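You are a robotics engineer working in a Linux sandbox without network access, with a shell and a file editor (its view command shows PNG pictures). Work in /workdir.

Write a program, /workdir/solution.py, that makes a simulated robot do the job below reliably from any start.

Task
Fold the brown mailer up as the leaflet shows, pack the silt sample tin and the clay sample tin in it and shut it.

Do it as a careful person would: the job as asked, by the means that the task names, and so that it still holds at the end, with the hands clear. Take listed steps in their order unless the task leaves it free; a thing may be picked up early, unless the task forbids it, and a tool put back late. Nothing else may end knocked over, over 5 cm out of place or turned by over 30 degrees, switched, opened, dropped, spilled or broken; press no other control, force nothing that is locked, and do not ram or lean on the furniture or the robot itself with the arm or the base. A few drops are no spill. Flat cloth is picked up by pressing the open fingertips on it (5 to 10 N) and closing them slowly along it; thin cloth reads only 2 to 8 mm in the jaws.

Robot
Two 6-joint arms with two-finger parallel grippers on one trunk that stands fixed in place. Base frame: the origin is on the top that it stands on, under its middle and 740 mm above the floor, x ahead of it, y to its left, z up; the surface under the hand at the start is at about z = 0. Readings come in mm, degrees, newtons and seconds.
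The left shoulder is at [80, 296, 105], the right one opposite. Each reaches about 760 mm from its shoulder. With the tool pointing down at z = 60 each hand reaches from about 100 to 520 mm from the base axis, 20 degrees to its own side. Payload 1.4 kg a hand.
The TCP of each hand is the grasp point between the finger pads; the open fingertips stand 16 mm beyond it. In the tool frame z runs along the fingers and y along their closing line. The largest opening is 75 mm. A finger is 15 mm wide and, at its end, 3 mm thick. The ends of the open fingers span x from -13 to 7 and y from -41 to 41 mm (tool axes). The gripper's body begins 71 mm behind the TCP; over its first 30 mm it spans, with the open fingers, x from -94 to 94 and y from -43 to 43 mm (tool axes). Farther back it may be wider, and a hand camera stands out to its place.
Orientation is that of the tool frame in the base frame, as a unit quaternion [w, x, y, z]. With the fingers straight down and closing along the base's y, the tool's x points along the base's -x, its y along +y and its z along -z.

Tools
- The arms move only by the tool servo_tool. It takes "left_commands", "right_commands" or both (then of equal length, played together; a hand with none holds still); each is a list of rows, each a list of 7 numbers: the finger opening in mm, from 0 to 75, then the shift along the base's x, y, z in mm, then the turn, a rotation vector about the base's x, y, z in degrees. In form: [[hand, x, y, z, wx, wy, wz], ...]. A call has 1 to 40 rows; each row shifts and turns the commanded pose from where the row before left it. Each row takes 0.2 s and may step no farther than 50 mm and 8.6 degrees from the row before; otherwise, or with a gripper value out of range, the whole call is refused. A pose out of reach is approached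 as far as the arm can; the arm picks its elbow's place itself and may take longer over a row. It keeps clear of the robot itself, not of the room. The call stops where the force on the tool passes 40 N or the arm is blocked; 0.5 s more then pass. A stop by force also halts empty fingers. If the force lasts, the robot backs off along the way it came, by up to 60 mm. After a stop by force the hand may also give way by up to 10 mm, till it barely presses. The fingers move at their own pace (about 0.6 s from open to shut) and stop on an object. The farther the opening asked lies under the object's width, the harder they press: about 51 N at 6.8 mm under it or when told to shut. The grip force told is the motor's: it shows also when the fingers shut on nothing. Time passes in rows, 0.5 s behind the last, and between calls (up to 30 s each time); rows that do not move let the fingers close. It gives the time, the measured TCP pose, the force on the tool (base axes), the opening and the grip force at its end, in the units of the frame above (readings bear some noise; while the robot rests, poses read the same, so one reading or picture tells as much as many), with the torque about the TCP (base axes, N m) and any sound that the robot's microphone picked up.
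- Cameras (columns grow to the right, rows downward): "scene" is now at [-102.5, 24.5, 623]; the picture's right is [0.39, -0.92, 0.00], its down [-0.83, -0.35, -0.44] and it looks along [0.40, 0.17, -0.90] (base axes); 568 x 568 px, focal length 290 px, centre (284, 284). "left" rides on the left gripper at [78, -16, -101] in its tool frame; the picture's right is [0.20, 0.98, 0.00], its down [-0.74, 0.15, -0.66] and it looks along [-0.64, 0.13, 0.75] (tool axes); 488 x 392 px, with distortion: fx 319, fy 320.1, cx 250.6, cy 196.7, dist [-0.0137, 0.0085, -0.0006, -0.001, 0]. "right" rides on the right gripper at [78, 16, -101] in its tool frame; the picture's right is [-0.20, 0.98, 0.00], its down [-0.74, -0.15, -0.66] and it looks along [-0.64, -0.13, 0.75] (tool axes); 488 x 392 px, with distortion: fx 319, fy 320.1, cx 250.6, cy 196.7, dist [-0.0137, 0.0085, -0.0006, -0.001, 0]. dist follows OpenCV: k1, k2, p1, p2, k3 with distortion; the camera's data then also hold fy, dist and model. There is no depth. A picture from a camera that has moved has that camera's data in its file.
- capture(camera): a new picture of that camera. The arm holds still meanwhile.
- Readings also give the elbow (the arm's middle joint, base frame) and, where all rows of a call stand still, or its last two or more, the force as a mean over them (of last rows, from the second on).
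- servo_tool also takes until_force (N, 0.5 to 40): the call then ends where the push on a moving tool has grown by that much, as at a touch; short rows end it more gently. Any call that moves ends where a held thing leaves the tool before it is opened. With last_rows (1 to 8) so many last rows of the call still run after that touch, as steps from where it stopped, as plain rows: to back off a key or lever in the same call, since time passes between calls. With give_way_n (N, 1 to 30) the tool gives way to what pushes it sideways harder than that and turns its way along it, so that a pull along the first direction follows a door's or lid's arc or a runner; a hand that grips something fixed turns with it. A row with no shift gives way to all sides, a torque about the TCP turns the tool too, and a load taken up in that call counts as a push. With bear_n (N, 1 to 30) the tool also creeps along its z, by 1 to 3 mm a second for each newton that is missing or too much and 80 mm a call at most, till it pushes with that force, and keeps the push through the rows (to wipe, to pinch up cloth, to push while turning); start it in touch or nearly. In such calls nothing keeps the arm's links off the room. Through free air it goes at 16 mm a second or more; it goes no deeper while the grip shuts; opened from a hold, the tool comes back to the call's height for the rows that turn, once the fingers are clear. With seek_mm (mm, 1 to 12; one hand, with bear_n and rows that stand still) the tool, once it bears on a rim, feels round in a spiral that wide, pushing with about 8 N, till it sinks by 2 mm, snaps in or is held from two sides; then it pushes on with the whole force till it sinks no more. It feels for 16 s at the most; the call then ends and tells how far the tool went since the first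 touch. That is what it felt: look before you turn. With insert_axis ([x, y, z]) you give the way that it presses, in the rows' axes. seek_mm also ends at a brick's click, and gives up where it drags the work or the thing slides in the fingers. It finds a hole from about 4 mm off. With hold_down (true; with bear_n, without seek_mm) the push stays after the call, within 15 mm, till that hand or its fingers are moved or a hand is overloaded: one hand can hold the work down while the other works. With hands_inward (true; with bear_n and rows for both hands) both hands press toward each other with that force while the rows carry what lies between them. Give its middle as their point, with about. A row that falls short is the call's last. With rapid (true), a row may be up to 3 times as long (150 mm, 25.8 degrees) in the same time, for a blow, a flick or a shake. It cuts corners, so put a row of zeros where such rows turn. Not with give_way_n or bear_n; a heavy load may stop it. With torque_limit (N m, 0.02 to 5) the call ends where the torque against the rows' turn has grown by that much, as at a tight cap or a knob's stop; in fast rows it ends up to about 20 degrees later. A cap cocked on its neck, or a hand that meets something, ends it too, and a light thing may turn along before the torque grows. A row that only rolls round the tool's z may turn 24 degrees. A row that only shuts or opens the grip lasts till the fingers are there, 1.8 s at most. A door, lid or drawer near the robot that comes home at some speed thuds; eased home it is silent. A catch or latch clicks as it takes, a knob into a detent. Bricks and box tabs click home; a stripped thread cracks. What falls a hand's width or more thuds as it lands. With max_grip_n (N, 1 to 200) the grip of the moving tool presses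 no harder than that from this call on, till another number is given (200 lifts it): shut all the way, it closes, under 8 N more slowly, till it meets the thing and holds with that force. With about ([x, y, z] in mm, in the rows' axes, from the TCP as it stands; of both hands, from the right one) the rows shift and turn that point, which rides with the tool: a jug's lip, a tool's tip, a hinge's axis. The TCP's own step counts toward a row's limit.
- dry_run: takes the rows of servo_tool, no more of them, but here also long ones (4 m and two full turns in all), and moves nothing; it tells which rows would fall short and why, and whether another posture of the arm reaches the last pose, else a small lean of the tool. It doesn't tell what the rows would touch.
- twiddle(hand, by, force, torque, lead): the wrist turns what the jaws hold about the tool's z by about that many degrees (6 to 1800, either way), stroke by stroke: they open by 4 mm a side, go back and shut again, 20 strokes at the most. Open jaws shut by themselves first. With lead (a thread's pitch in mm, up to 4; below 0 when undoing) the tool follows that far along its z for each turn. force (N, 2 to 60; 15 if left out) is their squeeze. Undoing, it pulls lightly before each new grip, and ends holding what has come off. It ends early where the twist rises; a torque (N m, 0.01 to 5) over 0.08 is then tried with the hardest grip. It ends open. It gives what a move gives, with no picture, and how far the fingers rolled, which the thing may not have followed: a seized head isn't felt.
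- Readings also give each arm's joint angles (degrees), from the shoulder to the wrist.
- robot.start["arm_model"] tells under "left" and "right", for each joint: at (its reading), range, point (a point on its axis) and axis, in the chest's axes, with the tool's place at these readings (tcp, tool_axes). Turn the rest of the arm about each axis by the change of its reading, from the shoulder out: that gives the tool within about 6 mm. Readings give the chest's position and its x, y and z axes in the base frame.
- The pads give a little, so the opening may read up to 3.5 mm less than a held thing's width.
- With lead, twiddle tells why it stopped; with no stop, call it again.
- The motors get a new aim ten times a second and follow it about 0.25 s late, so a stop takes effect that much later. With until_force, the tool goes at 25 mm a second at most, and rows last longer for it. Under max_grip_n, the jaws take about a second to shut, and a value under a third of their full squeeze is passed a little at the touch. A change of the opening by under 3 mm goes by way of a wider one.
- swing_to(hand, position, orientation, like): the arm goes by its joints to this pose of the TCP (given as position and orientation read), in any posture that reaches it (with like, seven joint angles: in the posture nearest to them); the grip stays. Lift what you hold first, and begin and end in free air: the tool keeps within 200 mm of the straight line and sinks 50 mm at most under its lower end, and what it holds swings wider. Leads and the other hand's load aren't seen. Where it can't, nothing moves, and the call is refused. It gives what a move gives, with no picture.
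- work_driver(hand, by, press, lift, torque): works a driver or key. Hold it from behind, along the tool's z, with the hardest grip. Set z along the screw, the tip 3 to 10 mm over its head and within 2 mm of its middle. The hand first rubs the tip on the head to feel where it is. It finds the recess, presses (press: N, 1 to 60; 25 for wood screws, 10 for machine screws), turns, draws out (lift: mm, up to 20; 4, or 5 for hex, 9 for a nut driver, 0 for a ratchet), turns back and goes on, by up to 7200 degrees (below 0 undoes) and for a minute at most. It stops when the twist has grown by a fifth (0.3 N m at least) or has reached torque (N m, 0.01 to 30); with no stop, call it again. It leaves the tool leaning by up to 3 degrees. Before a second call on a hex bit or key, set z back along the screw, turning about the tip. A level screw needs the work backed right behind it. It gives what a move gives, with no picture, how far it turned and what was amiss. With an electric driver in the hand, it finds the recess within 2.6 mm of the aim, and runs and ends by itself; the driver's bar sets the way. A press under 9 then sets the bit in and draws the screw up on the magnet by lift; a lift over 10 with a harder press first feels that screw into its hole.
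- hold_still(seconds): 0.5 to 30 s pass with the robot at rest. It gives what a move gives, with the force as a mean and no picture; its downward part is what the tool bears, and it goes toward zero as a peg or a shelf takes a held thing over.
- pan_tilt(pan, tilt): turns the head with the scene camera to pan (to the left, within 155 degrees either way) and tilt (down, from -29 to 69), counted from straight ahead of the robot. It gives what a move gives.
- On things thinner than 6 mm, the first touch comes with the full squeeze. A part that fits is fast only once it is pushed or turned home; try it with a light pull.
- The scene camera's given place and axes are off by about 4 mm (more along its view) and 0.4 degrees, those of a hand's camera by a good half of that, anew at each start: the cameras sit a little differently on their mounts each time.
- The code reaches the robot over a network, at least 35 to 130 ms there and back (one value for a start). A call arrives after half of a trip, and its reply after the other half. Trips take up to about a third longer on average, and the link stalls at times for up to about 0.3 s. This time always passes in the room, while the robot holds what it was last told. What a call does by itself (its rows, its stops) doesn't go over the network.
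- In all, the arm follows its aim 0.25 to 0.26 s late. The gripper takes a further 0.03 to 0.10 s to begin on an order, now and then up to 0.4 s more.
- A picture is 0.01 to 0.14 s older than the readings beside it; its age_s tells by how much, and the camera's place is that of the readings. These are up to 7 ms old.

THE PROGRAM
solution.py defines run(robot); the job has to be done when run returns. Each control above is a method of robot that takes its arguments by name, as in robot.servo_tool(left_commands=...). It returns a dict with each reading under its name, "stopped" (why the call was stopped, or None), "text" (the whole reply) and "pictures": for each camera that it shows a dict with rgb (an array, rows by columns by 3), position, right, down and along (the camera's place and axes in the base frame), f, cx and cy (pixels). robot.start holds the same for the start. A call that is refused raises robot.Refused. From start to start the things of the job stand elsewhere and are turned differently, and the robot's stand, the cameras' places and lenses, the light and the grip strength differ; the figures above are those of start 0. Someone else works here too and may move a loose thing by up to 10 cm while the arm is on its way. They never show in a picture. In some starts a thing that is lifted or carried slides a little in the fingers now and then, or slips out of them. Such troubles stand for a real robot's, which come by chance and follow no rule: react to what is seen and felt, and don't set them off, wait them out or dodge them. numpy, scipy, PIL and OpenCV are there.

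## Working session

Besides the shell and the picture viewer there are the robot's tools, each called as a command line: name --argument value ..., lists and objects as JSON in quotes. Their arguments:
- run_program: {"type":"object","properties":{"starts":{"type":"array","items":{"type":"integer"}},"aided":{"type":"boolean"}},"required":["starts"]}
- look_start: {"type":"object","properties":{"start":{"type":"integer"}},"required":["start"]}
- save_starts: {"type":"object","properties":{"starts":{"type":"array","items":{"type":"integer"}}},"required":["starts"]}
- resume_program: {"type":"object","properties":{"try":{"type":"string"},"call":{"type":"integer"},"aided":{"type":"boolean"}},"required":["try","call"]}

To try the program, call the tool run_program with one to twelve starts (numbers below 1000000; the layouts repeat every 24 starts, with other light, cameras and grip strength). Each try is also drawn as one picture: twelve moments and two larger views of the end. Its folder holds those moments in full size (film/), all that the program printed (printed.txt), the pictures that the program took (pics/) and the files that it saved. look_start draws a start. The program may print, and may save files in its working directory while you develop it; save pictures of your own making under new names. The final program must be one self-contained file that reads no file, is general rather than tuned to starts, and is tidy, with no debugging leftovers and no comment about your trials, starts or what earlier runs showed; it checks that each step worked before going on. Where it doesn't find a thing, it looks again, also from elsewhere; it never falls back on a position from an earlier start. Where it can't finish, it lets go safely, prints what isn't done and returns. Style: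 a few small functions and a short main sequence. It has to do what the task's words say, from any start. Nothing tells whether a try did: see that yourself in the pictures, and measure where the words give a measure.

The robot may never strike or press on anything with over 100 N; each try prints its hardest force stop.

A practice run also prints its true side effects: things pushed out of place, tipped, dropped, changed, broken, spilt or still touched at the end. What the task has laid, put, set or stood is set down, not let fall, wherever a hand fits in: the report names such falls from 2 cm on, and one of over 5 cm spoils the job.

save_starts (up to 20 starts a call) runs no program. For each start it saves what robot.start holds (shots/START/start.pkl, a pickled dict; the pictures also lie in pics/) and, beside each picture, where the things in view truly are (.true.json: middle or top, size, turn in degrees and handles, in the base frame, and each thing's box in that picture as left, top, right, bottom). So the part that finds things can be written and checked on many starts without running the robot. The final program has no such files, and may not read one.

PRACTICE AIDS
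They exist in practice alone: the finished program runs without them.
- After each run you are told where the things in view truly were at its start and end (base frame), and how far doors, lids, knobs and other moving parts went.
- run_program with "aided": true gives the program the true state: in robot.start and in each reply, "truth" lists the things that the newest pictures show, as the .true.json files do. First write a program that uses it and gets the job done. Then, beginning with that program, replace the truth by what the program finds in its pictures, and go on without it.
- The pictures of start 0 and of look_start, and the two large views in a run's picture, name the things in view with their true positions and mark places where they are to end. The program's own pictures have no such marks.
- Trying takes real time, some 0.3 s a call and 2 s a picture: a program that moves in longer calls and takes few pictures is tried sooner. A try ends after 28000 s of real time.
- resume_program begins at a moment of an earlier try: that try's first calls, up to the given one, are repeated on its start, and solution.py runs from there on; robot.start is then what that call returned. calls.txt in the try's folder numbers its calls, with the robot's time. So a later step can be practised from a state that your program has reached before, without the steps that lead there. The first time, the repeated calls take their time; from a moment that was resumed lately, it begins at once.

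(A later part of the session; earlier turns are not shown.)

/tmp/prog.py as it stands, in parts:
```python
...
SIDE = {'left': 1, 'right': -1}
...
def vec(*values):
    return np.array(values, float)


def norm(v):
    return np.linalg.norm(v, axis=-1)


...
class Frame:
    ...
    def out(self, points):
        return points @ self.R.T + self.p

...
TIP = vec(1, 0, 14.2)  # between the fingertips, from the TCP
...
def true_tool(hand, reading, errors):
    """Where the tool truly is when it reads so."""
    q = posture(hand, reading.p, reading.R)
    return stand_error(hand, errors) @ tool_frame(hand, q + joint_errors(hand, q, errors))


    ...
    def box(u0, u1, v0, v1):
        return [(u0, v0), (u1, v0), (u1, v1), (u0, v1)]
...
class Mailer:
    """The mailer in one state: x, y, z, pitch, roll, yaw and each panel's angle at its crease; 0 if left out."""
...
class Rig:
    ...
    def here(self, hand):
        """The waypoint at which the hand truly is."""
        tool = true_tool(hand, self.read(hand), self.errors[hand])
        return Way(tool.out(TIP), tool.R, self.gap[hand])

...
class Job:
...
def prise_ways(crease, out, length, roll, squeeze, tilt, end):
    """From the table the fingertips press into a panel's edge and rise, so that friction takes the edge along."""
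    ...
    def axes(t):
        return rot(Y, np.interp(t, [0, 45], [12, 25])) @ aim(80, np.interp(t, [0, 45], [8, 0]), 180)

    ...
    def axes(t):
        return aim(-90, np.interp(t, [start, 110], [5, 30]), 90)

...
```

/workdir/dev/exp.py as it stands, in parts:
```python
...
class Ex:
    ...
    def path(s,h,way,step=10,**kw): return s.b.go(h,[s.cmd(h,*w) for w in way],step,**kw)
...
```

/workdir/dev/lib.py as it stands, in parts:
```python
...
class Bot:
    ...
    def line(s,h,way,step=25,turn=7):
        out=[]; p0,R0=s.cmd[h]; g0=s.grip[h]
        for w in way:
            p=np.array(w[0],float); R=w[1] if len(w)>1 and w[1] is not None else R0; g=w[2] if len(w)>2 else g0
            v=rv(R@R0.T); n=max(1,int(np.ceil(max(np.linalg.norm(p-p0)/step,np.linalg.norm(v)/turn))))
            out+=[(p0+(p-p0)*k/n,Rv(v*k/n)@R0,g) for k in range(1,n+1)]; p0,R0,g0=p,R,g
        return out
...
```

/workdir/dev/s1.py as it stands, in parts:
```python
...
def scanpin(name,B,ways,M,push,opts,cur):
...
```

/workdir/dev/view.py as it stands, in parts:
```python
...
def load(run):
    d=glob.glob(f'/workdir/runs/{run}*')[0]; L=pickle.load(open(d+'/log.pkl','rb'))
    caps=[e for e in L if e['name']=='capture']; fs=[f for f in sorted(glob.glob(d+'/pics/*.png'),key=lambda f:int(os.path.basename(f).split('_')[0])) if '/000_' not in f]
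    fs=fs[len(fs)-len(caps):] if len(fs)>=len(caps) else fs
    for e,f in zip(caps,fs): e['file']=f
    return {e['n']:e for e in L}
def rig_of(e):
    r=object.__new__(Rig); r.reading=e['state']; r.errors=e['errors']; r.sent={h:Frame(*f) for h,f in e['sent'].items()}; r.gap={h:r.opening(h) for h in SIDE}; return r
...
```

```bash
cd /workdir; cat src/h_*.py; cat dev/tail.py dev/build.py dev/tinset.py; ls dev runs | head -150
```

```text
# ---------------------------------------------------------------- the steps

def expect(job, angles):
    job.mailer = job.mailer.but(angles)


def play_stroke(job, hand, ways):
    job.approach(hand, ways[0])
    job.stroke(hand, ways[1:])


def pin_down(job, tip, axes, push):
    """The left hand presses the blank on the table."""
    pin = Way(tip, axes, 0, push).of('left')
    job.approach('left', pin.moved(Z * 45, push=(0, 0, 0)))
    job.rig.pin('left', *job.placed('left', [pin]))


def prise(job, ways):
    """Gives the shift with which the fingertips met the table."""
    job.approach('right', ways[0].moved(Z * 45))
    shift = job.rig.land('right', *job.placed('right', ways[:1]))
    job.stroke('right', ways[1:], shift)
    return shift


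def lift_lid(job):
    """Brings the back wall halfway up, with the lid."""
    lay_blank(job)
    pin_down(job, vec(-28, 165, 3), aim(-150, 28, -90), (5, 2, -22))
    ways = prise_ways(vec(77, 168, 0), 0, 43, -90, 10, .35, 50)
    shift = prise(job, ways)
    job.stroke('right', [replace(ways[-1], push=(0, 0, 0), step=8).moved(X * 10), ways[0].moved(Z * 55, step=15)])
    job.lift('left')
    expect(job, {'right wing': 20})
    pin_down(job, vec(-25, -2, 3), aim(210, 19, -32), (0, 2, -18))
    ways = lid_lift_ways()
    job.approach('right', ways[0].moved(Z * 45))
    job.stroke('right', [ways[0].moved(Z * 10, step=15), *ways], shift * Z)
    job.lift('left')
    job.park('right')
    expect(job, {'back': 45, 'right wing': 22})
    job.look(back=range(0, 80, 5))
    if job.mailer['back'] < 25:
        expect(job, {'back': 0})
        raise Trouble('the lid does not come up')


def slide_forward(job, goal=(230, -25, -90), slack=(12, 18, 6)):
    """Makes room in front of the blank. Of each hand one finger pushes the back wall's foot and the other keeps
    the base from tipping."""
    push = Way(vec(75, 27, 7), aim(0, 25, 0), 56)
    clear = push.moved(Y * -11, step=12)
    for _ in range(3):
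        if job.mailer.is_near(goal, slack):
            return
        for hand in SIDE:
            job.approach(hand, clear.moved(Z * 40))
        for hand in SIDE:
            job.stroke(hand, [clear, push])
        poses = np.linspace(job.mailer.pose, goal, int(norm(job.mailer.misses(goal)) / 7) + 2)
        job.rig.play({hand: [(job.rig.command(hand, push.of(hand).placed(job.mailer.at(pose).frame)), push.gap)
                             for pose in poses] for hand in SIDE})
        job.mailer = job.mailer.at(goal).but({'back': 43})
        for hand in SIDE:
            job.stroke(hand, [clear, clear.moved((0, -4, 40), step=15)])
        job.park('right')
        job.look()
    raise Trouble('the blank does not slide forward')


def raise_front(job):
    slide_forward(job)
    pin_down(job, vec(-41, 28, 3), aim(135, 25, 60), (0, -5, -24))
    ways = prise_ways(vec(-25, -54, 0), -90, 54.5, 90, 17, .15, 40)
    shift = prise(job, ways)
    job.stroke('right', [replace(ways[-1], push=(0, 0, 0), step=8).moved((0, -16, 8)), ways[0].moved((0, -4, 25))])
    job.look()
    job.stroke('right', front_ways(11), shift * Z)
    job.lift('left', 75)
    job.park(*SIDE)
    expect(job, {'front': 91, 'left front ear': -33, 'right front ear': -33})
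    job.look(front=range(0, 111, 10))
    if job.mailer['front'] < 70:
        expect(job, {'left front ear': 0, 'right front ear': 0})
        raise Trouble('the front wall does not come up')


def take_hold(job, hand, u, lean):
    """Grips the front wall."""
    grip = front_grip(u, lean)
    for _ in range(3):
        off = 6 if job.mailer['back'] > 70 else 0
        above = grip.moved((22 * np.tan(np.radians(lean)), -off, 55), gap=56)
        job.approach(hand, above)
        job.stroke(hand, [grip.moved(-off * Y, gap=56, step=12), grip.moved(-Y, stay=1)])
        if 1 < job.rig.opening(hand) < 7:
            return grip
        job.let_go(hand, 56)
        job.park(hand)
    raise Trouble('the front wall is not felt in the fingers')


def carry(job, hand, grip, goal, push):
    """Slides the gripped mailer to the goal (x, y, yaw) and holds it down there."""
    job.mailer = job.mailer.at(goal)
    job.stroke(hand, [grip.moved(Z * 2, step=12), replace(grip, push=-push * Z)])
    job.look()


def pose_for(hand, x, y, yaw):
    return (x, y, yaw) if hand == 'right' else (x, -y, -180 - yaw)


def release(job, holder):
    job.park(OTHER[holder])
    job.let_go(holder)
    job.park(holder)


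def raise_back(job):
    carry(job, 'right', take_hold(job, 'right', 25, 0), (162, 10, -90), 5)
    release(job, 'right')
    job.look(back=range(30, 101, 5))
    pin_down(job, vec(-155, 10, 3), aim(180, 20, 90), (0, 2, -24))
    play_stroke(job, 'right', back_ways(min(job.mailer['back'], 80)))
    job.lift('left', 75)
    job.park(*SIDE)
    expect(job, {'back': 90, 'left back ear': -18, 'right back ear': -18})
    job.look(back=range(30, 111, 5))
    if job.mailer['back'] < 80:
        raise Trouble('the back wall does not stay up')


def straighten(job, hand):
    """Makes sure that the back wall is upright."""
    for _ in range(3):
        job.look(back=range(56, 101, 4))
        if job.mailer['back'] > 83:
            return
        play_stroke(job, hand, upright_ways(job.mailer['back']))
        expect(job, {'back': 88})
    raise Trouble('the back wall does not stay upright')


def fold_ears(job, hand):
    holder = OTHER[hand]
    carry(job, holder, take_hold(job, holder, 40, 30), pose_for(hand, 168, 15, -90), 12)
    for ways, angles in ((BACK_EAR_OVER, {f'{hand} back ear': 50}), (BACK_EAR_HOME, {f'{hand} back ear': 92, 'back': 74}),
                         (FRONT_EAR_HOME, {f'{hand} front ear': 90})):
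        play_stroke(job, hand, ways)
        expect(job, angles)
    straighten(job, hand)
    if job.mailer[f'{hand} wing'] > 10:
        play_stroke(job, hand, wing_back_ways())
        expect(job, {f'{hand} wing': -3})
    release(job, holder)


def lock_side(job, hand):
    holder = OTHER[hand]
    grip = take_hold(job, hand, 25, 0)
    carry(job, hand, grip, pose_for(hand, 225, 0, -62), 5)
    job.stroke(hand, tumble_ways(grip))
    job.let_go(hand)
    expect(job, {f'{hand} wall': 32})
    ways = side_ways()
    job.approach(hand, ways[0])
    job.stroke(holder, [replace(take_hold(job, holder, 40, 30), push=-15 * Z)])
    clicks = job.rig.clicks
    play_stroke(job, hand, ways)
    expect(job, {f'{hand} wall': 90, f'{hand} rim': 81, f'{hand} lining': 99})
    release(job, holder)
    if job.rig.clicks < clicks + 2:
        raise Trouble(f'the {hand} side wall is not heard to lock')


def pack_tin(job, colour, hand, u):
    """Sets the tin down in the mailer, at u as the right hand would."""
    for _ in range(4):
        if not pick_up(job, colour, [hand], ()):
            set_aside(job, colour)
            continue
        entry, down = Way(vec(190, -10, 78), aim(0, 0, 0)), Way(vec(u, -3, GRIP_HEIGHT + CARD), aim(0, 0, 0))
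        job.approach(hand, entry)
        if job.rig.opening(hand) > 35:
            job.stroke(hand, [down.moved(Z * 69, step=20), down.moved(Z * 11, step=20), replace(down, step=4, stay=.4)])
            held = job.rig.opening(hand) > 35
            job.stroke(hand, [replace(down, gap=56, stay=.8), down.moved(Z * 76, gap=56, step=20),
                              replace(entry, gap=56, step=25)])
            if held:
                return job.park(hand)
        job.park(hand)
    raise Trouble(f'the {TINS[colour]} sample tin is not packed')


def pack_tins(job):
    for colour, hand in zip(sorted(TINS, key=lambda c: -job.tins[c][1]), SIDE):
        pack_tin(job, colour, hand, -28)


def fold_lid(job, hand):
    holder = OTHER[hand]
    carry(job, holder, take_hold(job, holder, 40, 30), pose_for(hand, 215, 45, -86), 12)
    if hand == 'right':
        play_stroke(job, hand, flap_ways())
        expect(job, {'flap': 66})
    play_stroke(job, hand, wing_ways())
    expect(job, {f'{hand} wing': 96})
    release(job, holder)


def shut_lid(job):
    play_stroke(job, 'right', shut_ways())
    expect(job, {'lid': 90, 'flap': 90})
    job.park('right')
    job.look(lid=range(0, 91, 10))
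    if job.mailer['lid'] < 85:
        raise Trouble('the lid does not stay shut')


STEPS = (('finding the blank', survey), ('learning the arms', learn_errors), ('moving the tins aside', clear_table),
         ('laying the blank ready', lay_blank), ('learning the arms there', learn_errors),
         ('lifting the lid', lift_lid), ('raising the front wall', raise_front), ('raising the back wall', raise_back),
         ('folding the right ears', fold_ears, 'right'), ('folding the left ears', fold_ears, 'left'),
         ('locking the right side', lock_side, 'right'), ('locking the left side', lock_side, 'left'),
         ('packing the tins', pack_tins),
         ('folding the flap and right wing', fold_lid, 'right'), ('folding the left wing', fold_lid, 'left'),
         ('shutting the lid', shut_lid))


def withdraw(job):
    """Lets go of whatever the hands are at, and parks them."""
    for hand in SIDE:
        with suppress(Trouble, job.rig.robot.Refused):
            if job.rig.here(hand).tip[2] < 170:
                job.let_go(hand, max(40, job.rig.gap[hand]))
    for hand in (*SIDE, *SIDE):
        with suppress(Trouble, job.rig.robot.Refused):
            job.park(hand)


def persist(job, step, *arguments, tries=5):
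    """Does a step, beginning it afresh when it goes wrong."""
    for left in reversed(range(tries)):
        try:
            return step(job, *arguments)
        except (Trouble, job.rig.robot.Refused) as trouble:
            withdraw(job)
            if not left:
                raise Trouble(trouble) from None


def run(robot):
    job = Job(robot)
    for number, (_, *step) in enumerate(STEPS):
        try:
            persist(job, *step)
        except Trouble as trouble:
            print(f'Stopped because {trouble}. Not done:', ', '.join(name for name, *_ in STEPS[number:]))
            return
    print('The mailer is folded, packed and shut.')


# ================================================================ development only
import pickle as _pk, time as _time, traceback as _tb, os as _os, sys as _sys
np.set_printoptions(precision=1, suppress=True, linewidth=220)
_NAMES = {'front wall': 'front', 'back wall': 'back', 'lid': 'lid', 'tuck flap': 'flap'}
for _h in SIDE:
    _NAMES.update({f'{_h} front ear': f'{_h} front ear', f'{_h} back ear': f'{_h} back ear', f'{_h} lid wing': f'{_h} wing',
                   f'{_h} outer wall': f'{_h} wall', f'{_h} wall top': f'{_h} rim', f'{_h} inner wall': f'{_h} lining'})
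_SHORT = {n: (n[0] + ''.join(w[:1] if i < len(n.split()) - 2 else w[:2] for i, w in enumerate(n.split()[1:])) if ' ' in n else n) for n in _NAMES.values()}


class _D:
    n = 0; log = []; truth = {}; job = None; lines = []; states = {}; pics = 0


def _say(*a):
    _D.lines.append(' '.join(str(x) for x in (_D.n, *a)))


def _angles():
    t = _D.truth
    o = [f"{_SHORT[v]}={t[k]['now']:.0f}" for k, v in _NAMES.items() if k in t and abs(t[k]['now']) > 1.5]
    m = t.get('brown mailer')
    return ' '.join(o) + (f" @{m['centre'][0]:.0f},{m['centre'][1]:.0f},{m['yaw']:.0f}" + (f" tilt{m['tilt']}" if m['tilt'] > 1 else '') if m else '')


def _where():
    return '<'.join(f.name for f in _tb.extract_stack()[::-1] if f.name[0] not in '_<' and f.name not in ('call', 'play', 'follow', 'run'))[:70]


def _note(name, r):
    t = r.get('truth', [])
    for x in t.get('things', []) if isinstance(t, dict) else t:
        _D.truth[x['name'].replace('brown mailer ', '')] = x
    j = _D.job
    _D.log.append(dict(n=_D.n, name=name, where=_where(), known=dict(_D.truth), stopped=r.get('stopped'),
                       cams={c: {a: b for a, b in p.items() if a != 'rgb'} for c, p in r.get('pictures', {}).items()},
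                       state={k: v for k, v in j.rig.reading.items() if k[:4] in ('left', 'righ', 'cloc')},
                       sent={h: (f.p, f.R) for h, f in j.rig.sent.items()}, errors=dict(j.rig.errors),
                       mailer=j.mailer and dict(j.mailer.state), leaflet=j.leaflet and (j.leaflet.p, j.leaflet.R), tins=dict(j.tins)))
    odd = [l[:170] for l in r.get('text', '').split('\n') if l and name in ('servo_tool', 'swing_to', 'hold_still') and not l.startswith(('left_', 'right_', 'clock', 'chest', 'head', 'left joints allow', 'right joints allow', 'stops so far'))]
    if odd: _say('   !', _where(), odd)


_call = Rig.call
def _dcall(self, name, **kw):
    r = _call(self, name, **kw); _D.n += 1; _note(name, r); return r
Rig.call = _dcall


def _wrap(owner, name, after):
    f = getattr(owner, name) if isinstance(owner, type) else owner[name]
    def _g(*a, **k):
        r = f(*a, **k); after(r, *a, **k); return r
    setattr(owner, name, _g) if isinstance(owner, type) else owner.__setitem__(name, _g)


def _loc(h):
    j = _D.job; f = j.mailer.frame
    return f"{h[0]} {f.into(j.rig.here(h).tip)} F{j.rig.force(h) @ f.R} g{j.rig.opening(h)}"


def _looked(share, job, **k):
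    m, t = job.mailer, _D.truth.get('brown mailer')
    e = f"err {vec(m['x'] - t['centre'][0], m['y'] - t['centre'][1], wrap(m['yaw'] - t['yaw']))}" if t else f"{vec(m['x'], m['y'], m['yaw'])}"
    _say('  look', f'{share:.2f}', e, f"back {m['back']:.0f}" if m['back'] else '', {n: m[n.replace('_', ' ')] for n in k if n != 'back'} or '', _where()[:40])
_wrap(Job, 'look', _looked)
_wrap(Job, 'stroke', lambda r, job, h, *a: _say(' stroke', _where()[:30], _loc(h), _angles()))
_wrap(Rig, 'land', lambda r, rig, h, w: _say('  land', h[0], r))
_wrap(Rig, 'first_blocked', lambda r, rig, h, rows: r is None or _say('  blocked', h, r, 'goal', posture(h, rows[-1][0].p, rows[-1][0].R), _where()[:50]))
_wrap(Job, 'route', lambda r, job, h, goal, *a: r is not None or _say('  no route', h, job.rig.q(h), 'goal', goal, _where()[:50]))
_wrap(Rig, 'pin', lambda r, rig, h, w: _say('  pin', _loc(h)))
_wrap(globals(), 'push_blank', lambda r, job, p: _say(' push', r, p, PUSH_PATH[p, 0, :2], f'len {norm(PUSH_PATH[p, -1] - PUSH_PATH[p, 1]):.0f} turn {PUSH_TURN[p, -1]:.0f}', _angles()))
_wrap(globals(), 'find_tin', lambda r, pic, c: _say('  tin', c, r, _D.truth.get(TINS[c] + ' sample tin', {}).get('centre'), _where()[:30]))
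_wrap(globals(), 'pick_up', lambda r, job, c, *a: _say(' pick_up', c, r and (r[0], job.rig.opening(r[0]))))
_wrap(globals(), 'calibrate', lambda r, s, l: _say(' calibrate', len(s), *[(h, r[0][h]) for h in r[0]]))
if _OPT.get('trace'):
    _follow = Rig.follow
    def _dfollow(self, hand, ways, **k):
        if len(ways) < 4 or k or not _OPT['trace'](_D.job, _where()): return _follow(self, hand, ways, **k)
        for w in ways:
            _follow(self, hand, [w]); _say('    way', _D.job.mailer.frame.into(w.tip), _loc(hand), _angles())
        return True
    Rig.follow = _dfollow


def _dump(job):
    r = job.rig
    return dict(n=_D.n, truth=dict(_D.truth), errors=r.errors, sent={h: (f.p, f.R) for h, f in r.sent.items()}, gap=dict(r.gap), astray=set(r.astray),
                lenses={h: (p.K, p.clear.shape) for h, p in r.lenses.items()}, mounts={h: (f.p, f.R) for h, f in r.mounts.items()},
                mailer=job.mailer and dict(job.mailer.state), leaflet=job.leaflet and (job.leaflet.p, job.leaflet.R), table=None if job.table is None else job.table.astype(np.int16),
                tins=dict(job.tins), reading={k: v for k, v in r.reading.items() if k[:4] in ('left', 'righ', 'cloc')},
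                sightings=[(s.camera, s.picture.K, (s.camera_read.p, s.camera_read.R), s.tool_read and (s.tool_read.p, s.tool_read.R), vars(s.edges), s.lie) for s in job.sightings],
                lies=[dict(m.state) for m in job.lies], more={k: v for k, v in vars(job).items() if isinstance(v, (int, float, tuple))})


def _lens(K, shape=(392, 488)):
    p = object.__new__(Picture); p.K = K; p.clear = np.ones(shape, np.float32); return p


def _restore(robot, d):
    job = object.__new__(Job); r = job.rig = object.__new__(Rig)
    r.robot, r.reading, r.errors, r.gap, r.astray, r.clicks = robot, d['reading'], d['errors'], d['gap'], d['astray'], 0
    r.sent = {h: Frame(*f) for h, f in d['sent'].items()}; r.mounts = {h: Frame(*f) for h, f in d['mounts'].items()}
    r.lenses = {h: _lens(*v) for h, v in d['lenses'].items()}
    job.mailer = d['mailer'] and Mailer(d['mailer']); job.leaflet = d['leaflet'] and Frame(*d['leaflet']); job.table, job.tins = d['table'], d['tins']
    job.sightings = [Sighting(c, _lens(K), Frame(*a), b and Frame(*b), Edges(**e), l) for c, K, a, b, e, l in d['sightings']]
    job.lies = [Mailer(m) for m in d['lies']]; job.random = np.random.default_rng(1); vars(job).update(d['more'])
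    _D.n, _D.truth = d['n'], d['truth']
    return job


def run(robot):
    first = 0
    if _OPT.get('resume'):
        import glob as _glob
        found = [(abs(d['reading']['clock'] - robot.start['clock']) / 100 + sum(norm(np.subtract(d['reading'][h + '_position'], robot.start[h + '_position'])) for h in SIDE), k, f, d)
                 for name in _OPT['resume'].split() for f in _glob.glob(f'/workdir/runs/{name}*/states.pkl') for k, d in _pk.load(open(f, 'rb')).items()]
        off, first, f, d = min(found, key=lambda f: f[0]); print('resumed', f.split('/')[-2], first, round(off, 2)); job = _restore(robot, d)
    else:
        job = Job(robot)
    _D.job = job; _note('start', robot.start); steps = _OPT.get('steps', lambda s: s)(list(STEPS))
    try:
        for number, (name, step, *arguments) in list(enumerate(steps))[first:_OPT.get('stop')]:
            _D.states[number] = _dump(job); t0 = _time.process_time()
            _say(f'== {number} {name}')
            def _logged(*a):
                try: step(*a)
                except (Trouble, robot.Refused) as e:
                    where = [f'{f.name}:{f.lineno}' for f in _tb.extract_tb(e.__traceback__)][1:]
                    _say('TROUBLE', repr(e), where, _angles()); print('trouble', number, _D.n, repr(e)[:120], [w for w in where if w[0] != '_'][:3], _angles()); raise
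            persist(job, _logged, *arguments, **({'tries': _OPT['tries']} if 'tries' in _OPT else {}))
            _say(f"== done {number} clock {job.rig.reading['clock']:.0f} cpu {_time.process_time() - t0:.0f}", _angles())
        _D.states[number + 1] = _dump(job); print('ALL OK', job.rig.reading['clock'], _angles())
    except Exception as e:
        where = [f'{f.name}:{f.lineno}' for f in _tb.extract_tb(e.__traceback__)][1:]
        _say('FAILED', repr(e), where); print('FAILED', number, repr(e)[:200], where, _angles())
        if not _OPT.get('mock'): job.rig.call('capture', camera='scene')
    finally:
        open('trace.txt', 'w').write('\n'.join(_D.lines) + '\n'); _pk.dump(_D.log, open('log.pkl', 'wb')); _pk.dump(_D.states, open('states.pkl', 'wb'))
import glob,sys,types
def source(upto='z'): return ''.join(open(f).read() for f in sorted(glob.glob('/workdir/src/?_*.py')) if f.split('/')[-1][0]<=upto)
def load(upto='z'):
    open('/tmp/prog.py','w').write(source(upto)); sys.path.insert(0,'/tmp'); import prog; return prog
def dev(opt='{}',extra=''):
    head="import os\nfor _v in ('OMP_NUM_THREADS','OPENBLAS_NUM_THREADS'): os.environ[_v]='1'\n"
    return head+source()+'\n'+extra+f'\n_OPT = {opt}\n'+open('/workdir/dev/tail.py').read()
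if __name__=='__main__':
    # build.py final | build.py "dict(stop=5)" [extra file]
    a=sys.argv[1] if len(sys.argv)>1 else '{}'
    open('/workdir/solution.py','w').write(source() if a=='final' else dev(a,open(sys.argv[2]).read() if len(sys.argv)>2 else ''))
from view import *
def dataset():
    D=[]
    for st in range(24):
        s=pickle.load(open(f'/workdir/shots/{st}/start.pkl','rb')); rb=type('R',(),dict(start=s)); r=Rig(rb)
        T={}
        for c in('scene','left','right'): T.update({t['name']:t for t in json.load(open(f'/workdir/shots/{st}/pics/000_{c}.true.json'))['things']})
        tins=[vec(*t['centre'][:2],0) for k,t in T.items() if 'tin' in k.split()]; leaf=find_leaflet(r.picture('scene',data=s['pictures']['scene'])[0])
        for c in('scene','left','right'): D.append((f's{st}{c[0]}',r.picture(c,leaf,s['pictures'][c])[0],tins,leaf))
    for st in (18,0,14,2,6,1,3,4):
        L=load(f'079_start{st}')
        for n,e in L.items():
            if e['name']=='capture' and ('tin' in e['where'] or 'pick' in e['where'] or 'survey' in e['where'] or n%17==0) and 'pack_tin' not in e['where'][:22]:
                D.append((f'{st}/{n}{list(e["cams"])[0][0]}',pic_of(e),[vec(*t['centre'][:2],0) for k,t in e['known'].items() if 'tin' in k.split()],e['leaflet'] and Frame(*e['leaflet'])))
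    return D
def top(pic,t,r=45,k=1):
    g=np.arange(-r,r,k); G=t+np.dstack([*np.meshgrid(g,g),np.full((len(g),)*2,23)]); px=pic.project(G)
    return np.dstack([pic.sample(pic.rgb[...,c],px) for c in range(3)]),pic.sample(pic.clear,px)
if __name__=='__main__':
    D=dataset(); pickle.dump(D,open('/tmp/tinset.pkl','wb')); ims=[]
    for name,pic,tins,_ in D:
        for t in tins:
            im,cl=top(pic,t)
            if cl[25:65,25:65].mean()>.6: im=np.clip(im*190,0,255).astype(np.uint8).copy(); cv2.putText(im,name,(1,10),0,.35,(255,0,0)); ims.append(im)
    print(len(D),len(ims)); sheet(ims[::max(1,len(ims)//84)][:84],14)
dev:
__pycache__
at.py
body.py
build.py
cal.py
cam.py
card.py
coll.pkl
coll.py
design.py
ed.py
errfit.py
exp.py
flat.py
hist.py
kin.py
lib.py
mock.py
mock2.py
mont.py
off.py
pushfit.py
pushsim.py
s1.py
s2.py
s3.py
scan.py
states.py
t1.py
t2.py
t3.py
t4.py
t5.py
t6.py
tail.py
th18.pkl
tinset.py
topmap.py
view.py

runs:
003_start18
004_start18
005_start18
005_start42
006_start18
007_start18
008_start18
009_start18
010_start18
011_start1
012_start18
013_start18
014_start18
015_start18
016_start18
017_start18
018_start18
019_start18
020_start18
021_start18
022_start18
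023_start18
024_start18
025_start18
026_start18
027_start18
028_start18
029_start18
030_start18
031_start18
032_start18
033_start18
034_start18
035_start18
036_start18
037_start18
038_start18
039_start18
040_start18
041_start18
042_start18
043_start18
044_start18
045_start18
046_start18
047_start18
048_start18
049_start18
050_start18
051_start18
052_start18
053_start18
054_start18
055_start18
056_start18
057_start18
058_start18
059_start18
060_start18
061_start18
062_start18
063_start18
064_start18
065_start18
066_start18
067_start18
068_start18
069_start18
070_start18
071_start18
072_start18
073_start18
074_start0
074_start1
074_start14
074_start18
075_start0
075_start1
075_start14
075_start18
076_start0
076_start1
076_start14
076_start18
077_start18
078_start18
079_start0
079_start1
079_start14
079_start18
079_start2
079_start3
079_start4
079_start6
```

```bash
cd /workdir/dev; cat view.py scan.py at.py s1.py mock2.py ed.py states.py
```

```text
from off import *
from PIL import Image
import os
def load(run):
    d=glob.glob(f'/workdir/runs/{run}*')[0]; L=pickle.load(open(d+'/log.pkl','rb'))
    caps=[e for e in L if e['name']=='capture']; fs=[f for f in sorted(glob.glob(d+'/pics/*.png'),key=lambda f:int(os.path.basename(f).split('_')[0])) if '/000_' not in f]
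    fs=fs[len(fs)-len(caps):] if len(fs)>=len(caps) else fs
    for e,f in zip(caps,fs): e['file']=f
    return {e['n']:e for e in L}
def rig_of(e):
    r=object.__new__(Rig); r.reading=e['state']; r.errors=e['errors']; r.sent={h:Frame(*f) for h,f in e['sent'].items()}; r.gap={h:r.opening(h) for h in SIDE}; return r
def pic_of(e):
    (cam,c),=e['cams'].items(); data=dict(c,rgb=np.array(Image.open(e['file']).convert('RGB')))
    return rig_of(e).picture(cam,e['leaflet'] and Frame(*e['leaflet']),data)[0]
def job_of(e):
    j=object.__new__(Job); j.rig=rig_of(e); j.mailer=Mailer(e['mailer']); j.leaflet=e['leaflet'] and Frame(*e['leaflet']); j.tins=dict(e['tins']); j.picture=lambda c:pic_of(e); j.random=np.random.default_rng(0); return j
def crop(im,pic,m,r=110):
    c=pic.project(m.frame.out(vec(0,30,40))).astype(int); c=np.clip(c,r,np.array(im.shape[1::-1])-r); return im[c[1]-r:c[1]+r,c[0]-r:c[0]+r]
if __name__=='__main__':
    L=load(sys.argv[1]); ims=[]; plain='-p' in sys.argv
    for n in [int(a) for a in sys.argv[2:] if a[0]!='-']:
        e=L[n]; pic=pic_of(e); m=Mailer((L.get(n+1) or e)['mailer'])
        im=np.array(Image.open(e['file']).convert('RGB')) if plain else draw(pic,match_edges(pic,m,2),m)
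        ims.append(cv2.resize(crop(im,pic,m),None,fx=2,fy=2,interpolation=cv2.INTER_CUBIC) if 'scene' in e['cams'] else im)
    sheet(ims,min(3,len(ims)))
import build,itertools; P=build.load(); from prog import *
np.set_printoptions(precision=0,suppress=True,linewidth=200)
def job_at(leafx=395):
    j=object.__new__(Job); r=j.rig=object.__new__(Rig); r.errors={h:np.zeros(21) for h in SIDE}; r.gap={h:0 for h in SIDE}; r.sent={h:tool_frame(h,PARK) for h in SIDE}
    j.tins={}; j.mailer=None; j.leaflet=Frame(vec(leafx,0,0),rot(Z,-90)) if leafx else None; j.random=np.random.default_rng(0); return j
def dense(ways,n=2):
    o=[ways[0]]
    for a,b in zip(ways,ways[1:]): o+=[Way(f.p,f.R,b.gap) for f,_ in between(Frame(a.tip,a.axes),Frame(b.tip,b.axes),0,40)]
    return o
def marg(j,pose,hand,ways,other=None):
    """self, other, table, leaf, joint"""
    j.mailer=Mailer(dict(zip(('x','y','yaw'),pose))); o=OTHER[hand]; j.rig.sent[o]=tool_frame(o,PARK)
    if other is not None: w=other.placed(j.mailer.frame); j.rig.sent[o]=tool_frame(o,j.rig.posture_for(o,w.tip,w.axes))
    W=[w.placed(j.mailer.frame) for w in ways]; q=j.rig.posture_for(hand,np.array([w.tip for w in W]),np.array([w.axes for w in W])); j.mailer=None
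    g=j.gaps(hand,q,max(w.gap for w in ways))[1]; g[:,IS_FINGER,3]=99; g=g.min((0,1)); return np.r_[g[[0,1,3,4]],spare(q).min()]
def box(c,d): return [np.add(c,np.multiply(d,k)) for k in itertools.product((-1,1),repeat=3)]
def worst(j,poses,*a): return np.min([marg(j,p,*a) for p in poses],0)
def pinw(tip,axes): return [Way(vec(*tip),axes),Way(vec(*tip)+Z*45,axes)]
if __name__=='__main__':
    j=job_at()
    pr=prise_ways(vec(77,168,0),0,43,-90,10,.35,50); pr+=[pr[0].moved(Z*45)]; ll=lid_lift_ways(); ll+=[ll[0].moved(Z*45)]
    for c in ((95,0,-90),(105,0,-90),(105,10,-84),(110,0,-90),(110,10,-84)):
        B=box(c,(10,15,5)); p1=pinw((-10,165,3),aim(-150,25,-90)); p2=pinw((-20,-5,3),aim(210,15,-45))
        print(c,'pin1',worst(j,B,'left',p1),'prise',worst(j,B,'right',pr,p1[0]),'pin2',worst(j,B,'left',p2),'lift',worst(j,B,'right',ll,p2[0]))
from view import *
def show(L,n,hands=SIDE,near=True):
    e=L[n]; r=rig_of(e); m=Mailer(e['mailer']); t=true_mailer(e['known'])
    looks=[k for k in L if k<=n and L[k]['name']=='capture' and 'scene' in L[k]['cams'] and 'brown mailer' in L[k]['known'] and k+1 in L][-3:]
    off=np.median([Mailer(L[k+1]['mailer']).pose-true_mailer(L[k]['known']).pose for k in looks],0); t=t.at(t.pose+off*[1,1,0]); f=t.frame; out=[]
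    for h in hands:
        w=r.here(h); s=true_tool(h,r.sent[h],r.errors[h]); q=posture(h,r.read(h).p,r.read(h).R); c=r.centres(h,q,r.opening(h))
        d=sorted((round(float(x)),i,name) for name,(*_,o) in PANELS.items() for i,x in enumerate(box_distance(t.panels[name].into(c),o.min(0),o.max(0)+Z*3)-BALL_RADIUS))[:3]
        out.append(f"{h[0]} {f.into(w.tip)} cmd{f.into(s.out(TIP))} F{r.force(h)@f.R} read{vec(*e['state'][h+'_wrist_force'])@f.R}"+(f' {d}' if near else ''))
    o=[posture(h,r.read(h).p,r.read(h).R) for h in SIDE]; g=(ball_gaps(r.centres('left',o[0],r.opening('left')),r.centres('right',o[1],r.opening('right')),BALL_RADIUS)-BALL_RADIUS).min()
    print(n,e['name'][:5],e['where'][:22],t.pose,f'arms {g:.0f}',*out,sep=' ' if len(hands)==1 else ' ')
if __name__=='__main__':
    L=load(sys.argv[1]); hands=[h for h in SIDE if h[0] in sys.argv[2]]
    for a in sys.argv[3:]:
        lo,*hi=map(int,a.split('-'))
        for n in range(lo,(hi or [lo])[0]+1):
            if L[n]['name'] in('servo_tool','hold_still'): show(L,n,hands,'n' in sys.argv[2])
from scan import *
def cq(h,w,push=True):
    q=posture(h,w.tip-w.axes@TIP,w.axes)
    return q+np.degrees(Rig.tip_jacobian(h,q)@w.push/STIFFNESS) if push else q
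def scanpin(name,B,ways,M,push,opts,cur):
    LQ=[]; res=[]; leaf=Frame(vec(395,0,0),rot(Z,-90))
    for p in B:
        f=Mailer(dict(zip(('x','y','yaw'),p))).frame; LQ.append((f,ball_centres('right',np.array([cq('right',w.placed(f),k) for w in ways for k in(0,1)]),0)))
    for o in [cur]+list(opts):
        u,v,az,lean,roll=o; w=Way(vec(u,v,3),aim(az,lean,roll),0,push); m=np.full(5,99.)
        for f,R in LQ:
            a=w.placed(f); q=np.array([cq('left',a,0),cq('left',a),cq('left',a.moved(Z*45),0)]); c=ball_centres('left',q,0)
            m=np.minimum(m,[(body_gaps(c)-BALL_RADIUS)[:,BALL_LINK>0].min(),min((ball_gaps(R,c[k],BALL_RADIUS)-BALL_RADIUS).min() for k in(0,1)),(np.min([box_distance(M.panels[n].into(f.into(c[0])),PANELS[n][3].min(0),PANELS[n][3].max(0)+Z*3) for n in('back','lid','flap','left wing','left back ear','front','left front ear')if M[n] or M['back']>5 and 'front' not in n]+[c[0,:,0]*0+99],0)-BALL_RADIUS).min()+4,spare(q).min()*1.5,(leaflet_distance(leaf,c)-BALL_RADIUS).min()-8])
            if m.min()<0 and o!=cur: break
        res.append((m.min(),o,m))
    print(name,res[0][1:])
    for r in sorted(res,key=lambda r:-r[0])[:8]: print('  ',r[1:])
B=box((93,0,-90),(10,15,6))
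scanpin('wing',B,prise_ways(vec(77,168,0),0,43,-90,10,.35,50)[::2],Mailer({}),(5,2,-22),itertools.product((-10,-30),(165,),(-180,-165,-150,-135,-120),(20,25,32),range(-120,121,30)),(-10,165,-150,25,-90))
scanpin('lift',B,lid_lift_ways()[::2],Mailer({'back':103}),(0,2,-18),itertools.product((-70,-50,-30),(-15,0),(180,195,210,225),(10,20),range(-120,1,15)),(-20,-5,210,15,-45))
scanpin('front',box((193,5,-90),(10,25,7)),prise_ways(vec(-25,-54,0),-90,54.5,90,17,.15,40)[-1:]+front_ways(11)[5:-3:2],Mailer({'back':50,'front':140}),(0,-5,-24),itertools.product((-40,-50),(15,28),(105,120,135,150,165),(25,32,40),range(-120,121,30)),(-40,15,150,25,30))
"""mock: a perfect robot; look() and calibration do nothing; the first picture is the start's"""
import sys,os,pickle,json,time; sys.path.insert(0,'/workdir/dev'); os.environ['OMP_NUM_THREADS']=os.environ['OPENBLAS_NUM_THREADS']='1'
import build
def make(st,opt='{}',extra=''):
    G={'__name__':'sol'}; import types; M=types.ModuleType('sol'); sys.modules['sol']=M; G=M.__dict__
    src=build.dev(opt,extra); open('/tmp/sol.py','w').write(src); exec(compile(src,'/tmp/sol.py','exec'),G); G['_OPT']['mock']=1; np=G['np']; S=M
    start=pickle.load(open(f'/workdir/shots/{st}/start.pkl','rb')); T={t['name']:t for t in json.load(open(f'/workdir/shots/{st}/pics/000_scene.true.json'))['things']}
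    class Mock:
        class Refused(Exception): pass
        def __init__(s):
            s.start=start; s.t=0; s.g={h:75 for h in S.SIDE}; s.pics=0; s.worst={}
            s.f={h:S.Frame(S.vec(*start[h+'_position']),S.Rotation.from_quat(np.roll(start[h+'_orientation'],-1)).as_matrix()) for h in S.SIDE}
        def reply(s):
            r=dict(text='',stopped=None,clock=s.t)
            for h,f in s.f.items():
                r[h+'_position']=f.p; r[h+'_orientation']=np.roll(S.Rotation.from_matrix(f.R).as_quat(),1); r[h+'_joint angles']=[0]*7
                r[h+'_finger_gap']=s.g[h] if s.g[h]>0 else 45 if any(k in S._where() for k in('pick_up','aside','pack')) or s.tin(h) else 2.3
            return r
        def tin(s,h): return False
        def servo_tool(s,**kw):
            rows={h:kw[h+'_commands'] for h in S.SIDE if h+'_commands' in kw}; job=S._D.job
            for h,v in rows.items():
                Q=[]
                for r in np.array(v):
                    assert S.norm(r[1:4])<=50 and S.norm(r[4:])<=8.6 and 0<=r[0]<=75,r; f=s.f[h]; s.f[h]=f=S.Frame(f.p+r[1:4],S.from_rotvec(r[4:])@f.R); s.g[h]=r[0]; Q.append(S.posture(h,f.p,f.R))
                Q=np.array(Q); g=job.gaps(h,Q,s.g[h])[1]; w=S._where()
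                if 'travel' not in w: g[:,S.IS_FINGER,2:4]=99; g[:,:,2]=99; g[:,S.IS_FINGER,5]=99
                m=np.r_[g.min((0,1)),S.spare(Q).min()]; bad={k:round(x) for k,x,l in zip(('self','other','card','table','leaf','tin','joint'),m,(3,6,3,3,10,3,3)) if x<l}
                if bad: S._say('  MOCK',h,w[:50],bad)
            s.t+=.6+.2*len(v); return s.reply()
        def hold_still(s,seconds): s.t+=seconds; return s.reply()
        def capture(s,camera): return dict(text='',pictures={camera:start['pictures'][camera]})
        def __getattr__(s,n): return lambda **kw:s.reply()
    mock=Mock()
    def look(job,**k): mock.pics+=1; return 1
    S.Job.look=look
    def survey(job):
        first=job.rig.picture('scene',data=start['pictures']['scene'])[0]; job.leaflet=S.find_leaflet(first)
        t=T['brown mailer']; job.mailer=S.Mailer(dict(x=t['centre'][0],y=t['centre'][1],yaw=t['yaw'])); job.table=S.table_map(first,job.mailer)
        for c,n in S.TINS.items(): job.tins[c]=S.vec(*T[n+' sample tin']['centre'][:2],0)
        job.park(*S.SIDE)
    def learn(job):
        for h in S.SIDE:
            for q in S.spread_views(job,h,7):
                try: job.travel(h,q); mock.pics+=1
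                except S.NoWay: S._say('MOCK view skipped')
            job.park(h)
    S.STEPS=tuple((n,{'survey':survey,'learn_errors':learn}.get(f.__name__,f),*a) for n,f,*a in S.STEPS)
    S.find_tin=lambda p,c:(S._D.job.tins[c],True); S.Job.picture=lambda j,c:None
    S.Rig.land=lambda r,h,w:(r.follow(h,[w]),np.zeros(3))[1]; S.Rig.pin=lambda r,h,w:r.follow(h,[w])
    S.Rig.clicks=property(lambda r:S._D.n*2,lambda r,v:None)
    return S,mock
if __name__=='__main__':
    os.makedirs(f'/tmp/w{os.getpid()}',exist_ok=True); os.chdir(f'/tmp/w{os.getpid()}')
    for st in sys.argv[2:]:
        S,mock=make(int(st),sys.argv[1]); t0=time.time(); print('#',st,end=' '); S.run(mock); print('   pics',mock.pics,'cpu',round(time.time()-t0),'pushes',sum(' push ' in l for l in S._D.lines))
        os.rename('trace.txt',f'/tmp/trace{st}.txt')
def ed(f,*pairs):
    import glob
    p=glob.glob(f'/workdir/src/{f}_*.py')[0] if len(f)==1 else f
    s=open(p).read()
    for a,b in zip(pairs[::2],pairs[1::2]):
        assert s.count(a)==1,(s.count(a),a)
        s=s.replace(a,b)
    open(p,'w').write(s)
import sys,glob,pickle
for p in sys.argv[1:]:
    for f in sorted(glob.glob(f'/workdir/runs/{p}*/states.pkl')): print(f.split('/')[-2],{k:d['n'] for k,d in pickle.load(open(f,'rb')).items()})
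```

```bash
cd /workdir/dev; cat > /tmp/l.py <<'E'
import sys; sys.path.insert(0,'/workdir/dev')
from view import *
np.set_printoptions(precision=1,suppress=True,linewidth=220)
for st in (18,0,14,2,6,1):
    L=load(f'079_start{st}'); line=[]
    for n,e in L.items():
        w=e['where']
        if e['name']=='servo_tool' and (w.startswith('land') or w.startswith('pin')):
            p=L[n-1]; h=max(SIDE,key=lambda h:norm(e['sent'][h][0]-p['sent'][h][0]))
            r=rig_of(e); here=r.here(h); s=true_tool(h,r.sent[h],r.errors[h]).out(TIP); F=-vec(*e['state'][h+'_wrist_force'])
            if not line: line=[f'{st} {n} {h[0]} {w.split("<")[1 if w[:4]=="land" else 0][:9]}']
            line.append(f"{'P' if w[:3]=='pin' else ''}z{here.tip[2]:.1f}/{s[2]:.1f} F{F@here.axes[:,2]:.0f}|{-F[2]:.0f}")
        elif line: print(*line,sep='  '); line=[]
E
python3 /tmp/l.py | cut -c1-230 | awk 'NR%2==0 || /pin/' | head -70
```

```text
18 150 l pin  z10.8/10.0 F1|1  z4.3/-1.0 F9|9  Pz1.6/-16.4 F8|10  Pz-2.0/-22.7 F33|30
18 169 l pin  z9.4/10.0 F2|2  z3.7/-1.3 F24|24  Pz3.1/-3.4 F21|21
18 200 l pin  z10.1/10.0 F2|2  z3.1/-1.1 F13|13  Pz0.8/-10.6 F22|23  Pz0.4/-11.7 F24|25
18 207 r prise  z10.4/7.0 F1|2  z0.6/-4.5 F6|6
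18 237 l pin  z8.9/10.0 F2|2  z1.7/-1.2 F27|26  Pz1.2/-9.0 F27|27  Pz4.3/-12.0 F15|14
18 261 l pin  z9.5/10.0 F0|0  z2.4/-1.2 F23|22  Pz1.4/-8.3 F20|21  Pz2.2/-9.6 F21|21
0 84 l push_blan  z6.5/7.0 F1|1  z-1.0/-4.4 F21|20
0 155 l pin  z9.3/10.0 F2|2  z2.6/-1.0 F8|7  z2.1/-3.6 F11|11  z2.1/-6.3 F13|11  z1.4/-8.9 F15|14  z45.7/48.0 F-2|-2
0 170 l pin  z9.5/10.0 F1|1  z2.3/-1.0 F7|7  z1.9/-3.6 F10|9  z1.4/-6.3 F14|13  z1.3/-8.9 F14|13  Pz0.3/-23.5 F6|10  Pz-6.0/-31.5 F33|31
0 183 r prise  z7.4/7.0 F1|1  z-0.6/-4.5 F12|12
0 192 l pin  z9.0/10.0 F1|1  z2.9/-1.3 F20|19  Pz1.4/-6.1 F22|22  Pz0.0/-7.6 F22|23  Pz-1.3/-9.1 F23|24
14 76 l push_blan  z7.3/7.0 F0|0  z-1.4/-3.8 F24|22
14 144 l pin  z10.2/10.0 F1|1  z4.2/-1.0 F8|7  Pz1.2/-19.7 F8|11  Pz-2.9/-25.7 F30|27
14 163 l pin  z9.3/10.0 F1|1  z3.0/-1.3 F24|24  Pz1.8/-4.7 F23|23  Pz0.6/-6.3 F23|23  Pz-0.6/-7.5 F23|24
14 211 l pin  z10.3/10.0 F0|0  z3.0/-1.1 F12|11  Pz0.8/-9.8 F21|21  Pz-0.1/-11.5 F24|24  Pz-0.4/-12.6 F27|28
14 219 r prise  z6.6/7.0 F1|1  z-0.9/-4.5 F16|16
14 241 l pin  z11.5/10.0 F2|2  z2.8/-1.1 F5|6  Pz0.5/-10.3 F20|21  Pz-0.4/-12.1 F23|24  Pz-0.7/-13.2 F27|28
14 252 r prise  z10.0/7.0 F1|1  z-0.4/-4.5 F9|9
14 282 l pin  z10.1/10.0 F2|2  z1.2/-1.2 F24|23  Pz0.2/-9.6 F21|22  Pz-0.2/-10.9 F23|24  Pz-0.8/-12.3 F25|26
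2 121 r push_blan  z7.8/7.0 F1|1  z3.0/-4.0 F32|30
2 137 r push_blan  z6.5/7.0 F2|1  z-0.5/-3.8 F31|30
2 200 l pin  z10.5/10.0 F1|1  z3.7/-1.0 F7|6  Pz1.1/-18.2 F5|8  Pz-0.6/-21.6 F17|18
2 207 r prise  z7.2/7.0 F2|2  z2.9/-4.5 F23|22
2 216 l pin  z10.3/10.0 F2|3  z3.4/-1.3 F19|19  Pz2.7/-3.8 F16|17
2 262 l pin  z10.6/10.0 F1|2  z2.7/-1.1 F10|9  Pz0.1/-10.6 F21|22  Pz-0.6/-12.4 F25|25  Pz-0.9/-13.6 F27|27
2 300 l pin  z9.6/10.0 F2|1  z1.8/-1.2 F20|18  Pz0.7/-9.2 F21|22
6 84 l push_blan  z8.1/7.0 F1|1  z-1.6/-4.5 F16|16
6 157 l pin  z11.3/10.0 F1|1  z2.3/-1.0 F6|5  Pz0.0/-19.4 F8|9  Pz-3.5/-23.7 F22|21  Pz-4.1/-26.0 F30|28
6 174 l pin  z11.4/10.0 F2|2  z2.7/-1.3 F16|16  Pz2.0/-4.4 F17|17  Pz1.9/-5.7 F22|22
6 207 l pin  z11.3/10.0 F1|1  z2.5/-1.1 F10|9  Pz0.2/-10.6 F20|21  Pz-0.4/-12.0 F21|22  Pz-0.7/-13.0 F22|23
6 215 r prise  z9.4/7.0 F1|1  z0.3/-4.5 F10|10
6 245 l pin  z10.8/10.0 F1|1  z2.3/-1.2 F17|16  Pz1.4/-9.5 F14|16  Pz0.2/-11.3 F17|18  Pz-0.2/-13.4 F21|22
1 79 r push_blan  z9.3/7.0 F1|1  z1.7/-4.5 F18|18
1 99 r push_blan  z9.3/7.0 F1|1  z0.7/-4.4 F16|16
1 117 l push_blan  z7.9/7.0 F1|0  z-0.0/-3.8 F20|19
1 133 l push_blan  z7.0/7.0 F2|2  z-2.3/-4.5 F5|5
1 153 l push_blan  z6.7/7.0 F2|2  z-1.3/-3.8 F25|23
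1 226 l pin  z9.4/10.0 F1|2  z3.3/-1.0 F10|9  Pz0.9/-18.5 F14|14  Pz-2.8/-24.3 F29|26
1 242 l pin  z9.8/10.0 F1|1  z3.2/-1.3 F22|22  Pz2.6/-3.6 F19|20
1 274 l pin  z11.0/10.0 F-0|0  z2.8/-1.1 F8|8  Pz-0.2/-11.3 F22|23  Pz-0.6/-13.1 F25|26  Pz-0.7/-14.2 F25|26
1 282 r prise  z9.2/7.0 F0|0  z-0.6/-4.5 F11|11
1 312 l pin  z11.3/10.0 F2|1  z2.0/-1.2 F20|18  Pz0.5/-9.9 F17|19  Pz0.5/-11.4 F17|19
```

```bash
cd /workdir/dev; sed -i '/^B=box/,$d' s1.py; cat > /tmp/s.py <<'E'
import sys; sys.path.insert(0,'/workdir/dev')
from s1 import *
B=box((96,15,-88),(9,16,6))
scanpin('wing',B,prise_ways(vec(77,168,0),0,43,-90,10,.35,50)[::2],Mailer({}),(5,2,-22),itertools.product((-25,-40,-55,-68),(150,175),(-210,-180,-150,-120,-90),(5,12,18),range(-150,181,30)),(-28,165,-150,28,-90))
E
time python3 /tmp/s.py
```

```text
wing ((-28, 165, -150, 28, -90), array([69.,  8., 49., 31., 91.]))
   ((-68, 175, -180, 18, 150), array([70., 38., 49., 28., 36.]))
   ((-68, 150, -210, 18, 180), array([70., 31., 49., 26., 33.]))
   ((-55, 175, -180, 18, 150), array([70., 23., 49., 24., 37.]))
   ((-68, 150, -180, 18, 150), array([71., 30., 49., 22., 59.]))
   ((-68, 175, -150, 18, 120), array([71., 26., 49., 21., 59.]))
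   ((-68, 175, -150, 18, -90), array([69., 24., 49., 21., 77.]))
   ((-68, 150, -150, 18, -90), array([69., 20., 49., 27., 99.]))
   ((-68, 175, -180, 18, 120), array([69., 20., 49., 57., 23.]))
real	0m2.769s
user	0m2.944s
sys	0m0.028s
```

```bash
cd /workdir/dev; cat > /tmp/s.py <<'E'
import sys; sys.path.insert(0,'/workdir/dev')
from s1 import *
B=box((96,15,-88),(9,16,6))
for u in (-35,-45,-55):
  scanpin('wing',B,prise_ways(vec(77,168,0),0,43,-90,10,.35,50)[::2],Mailer({}),(5,2,-22),itertools.product((u,),(150,175,195),(-210,-195,-180,-165,-150,-135),(12,19),range(-180,181,15)),(-28,165,-150,28,-90))
E
time python3 /tmp/s.py | awk 'NR%9<=4 && NR%9>0'
```

```text
wing ((-28, 165, -150, 28, -90), array([69.,  8., 49., 31., 91.]))
   ((-35, 150, -180, 19, -60), array([68., 11., 49., 26., 78.]))
   ((-28, 165, -150, 28, -90), array([69.,  8., 49., 31., 91.]))
   ((-35, 150, -165, 19, -75), array([68.,  8., 49., 30., 90.]))
wing ((-28, 165, -150, 28, -90), array([69.,  8., 49., 31., 91.]))
   ((-45, 150, -180, 19, -60), array([68., 17., 49., 24., 78.]))
   ((-45, 175, -180, 19, 150), array([69., 15., 49., 22., 37.]))
   ((-45, 150, -165, 19, -75), array([68., 15., 49., 28., 89.]))
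wing ((-28, 165, -150, 28, -90), array([69.,  8., 49., 31., 91.]))
   ((-55, 175, -180, 19, 150), array([70., 27., 49., 25., 37.]))
   ((-55, 195, -165, 19, 135), array([70., 24., 49., 26., 30.]))
   ((-55, 150, -165, 19, -75), array([69., 23., 49., 26., 89.]))
real	0m5.707s
user	0m5.892s
sys	0m0.022s
```

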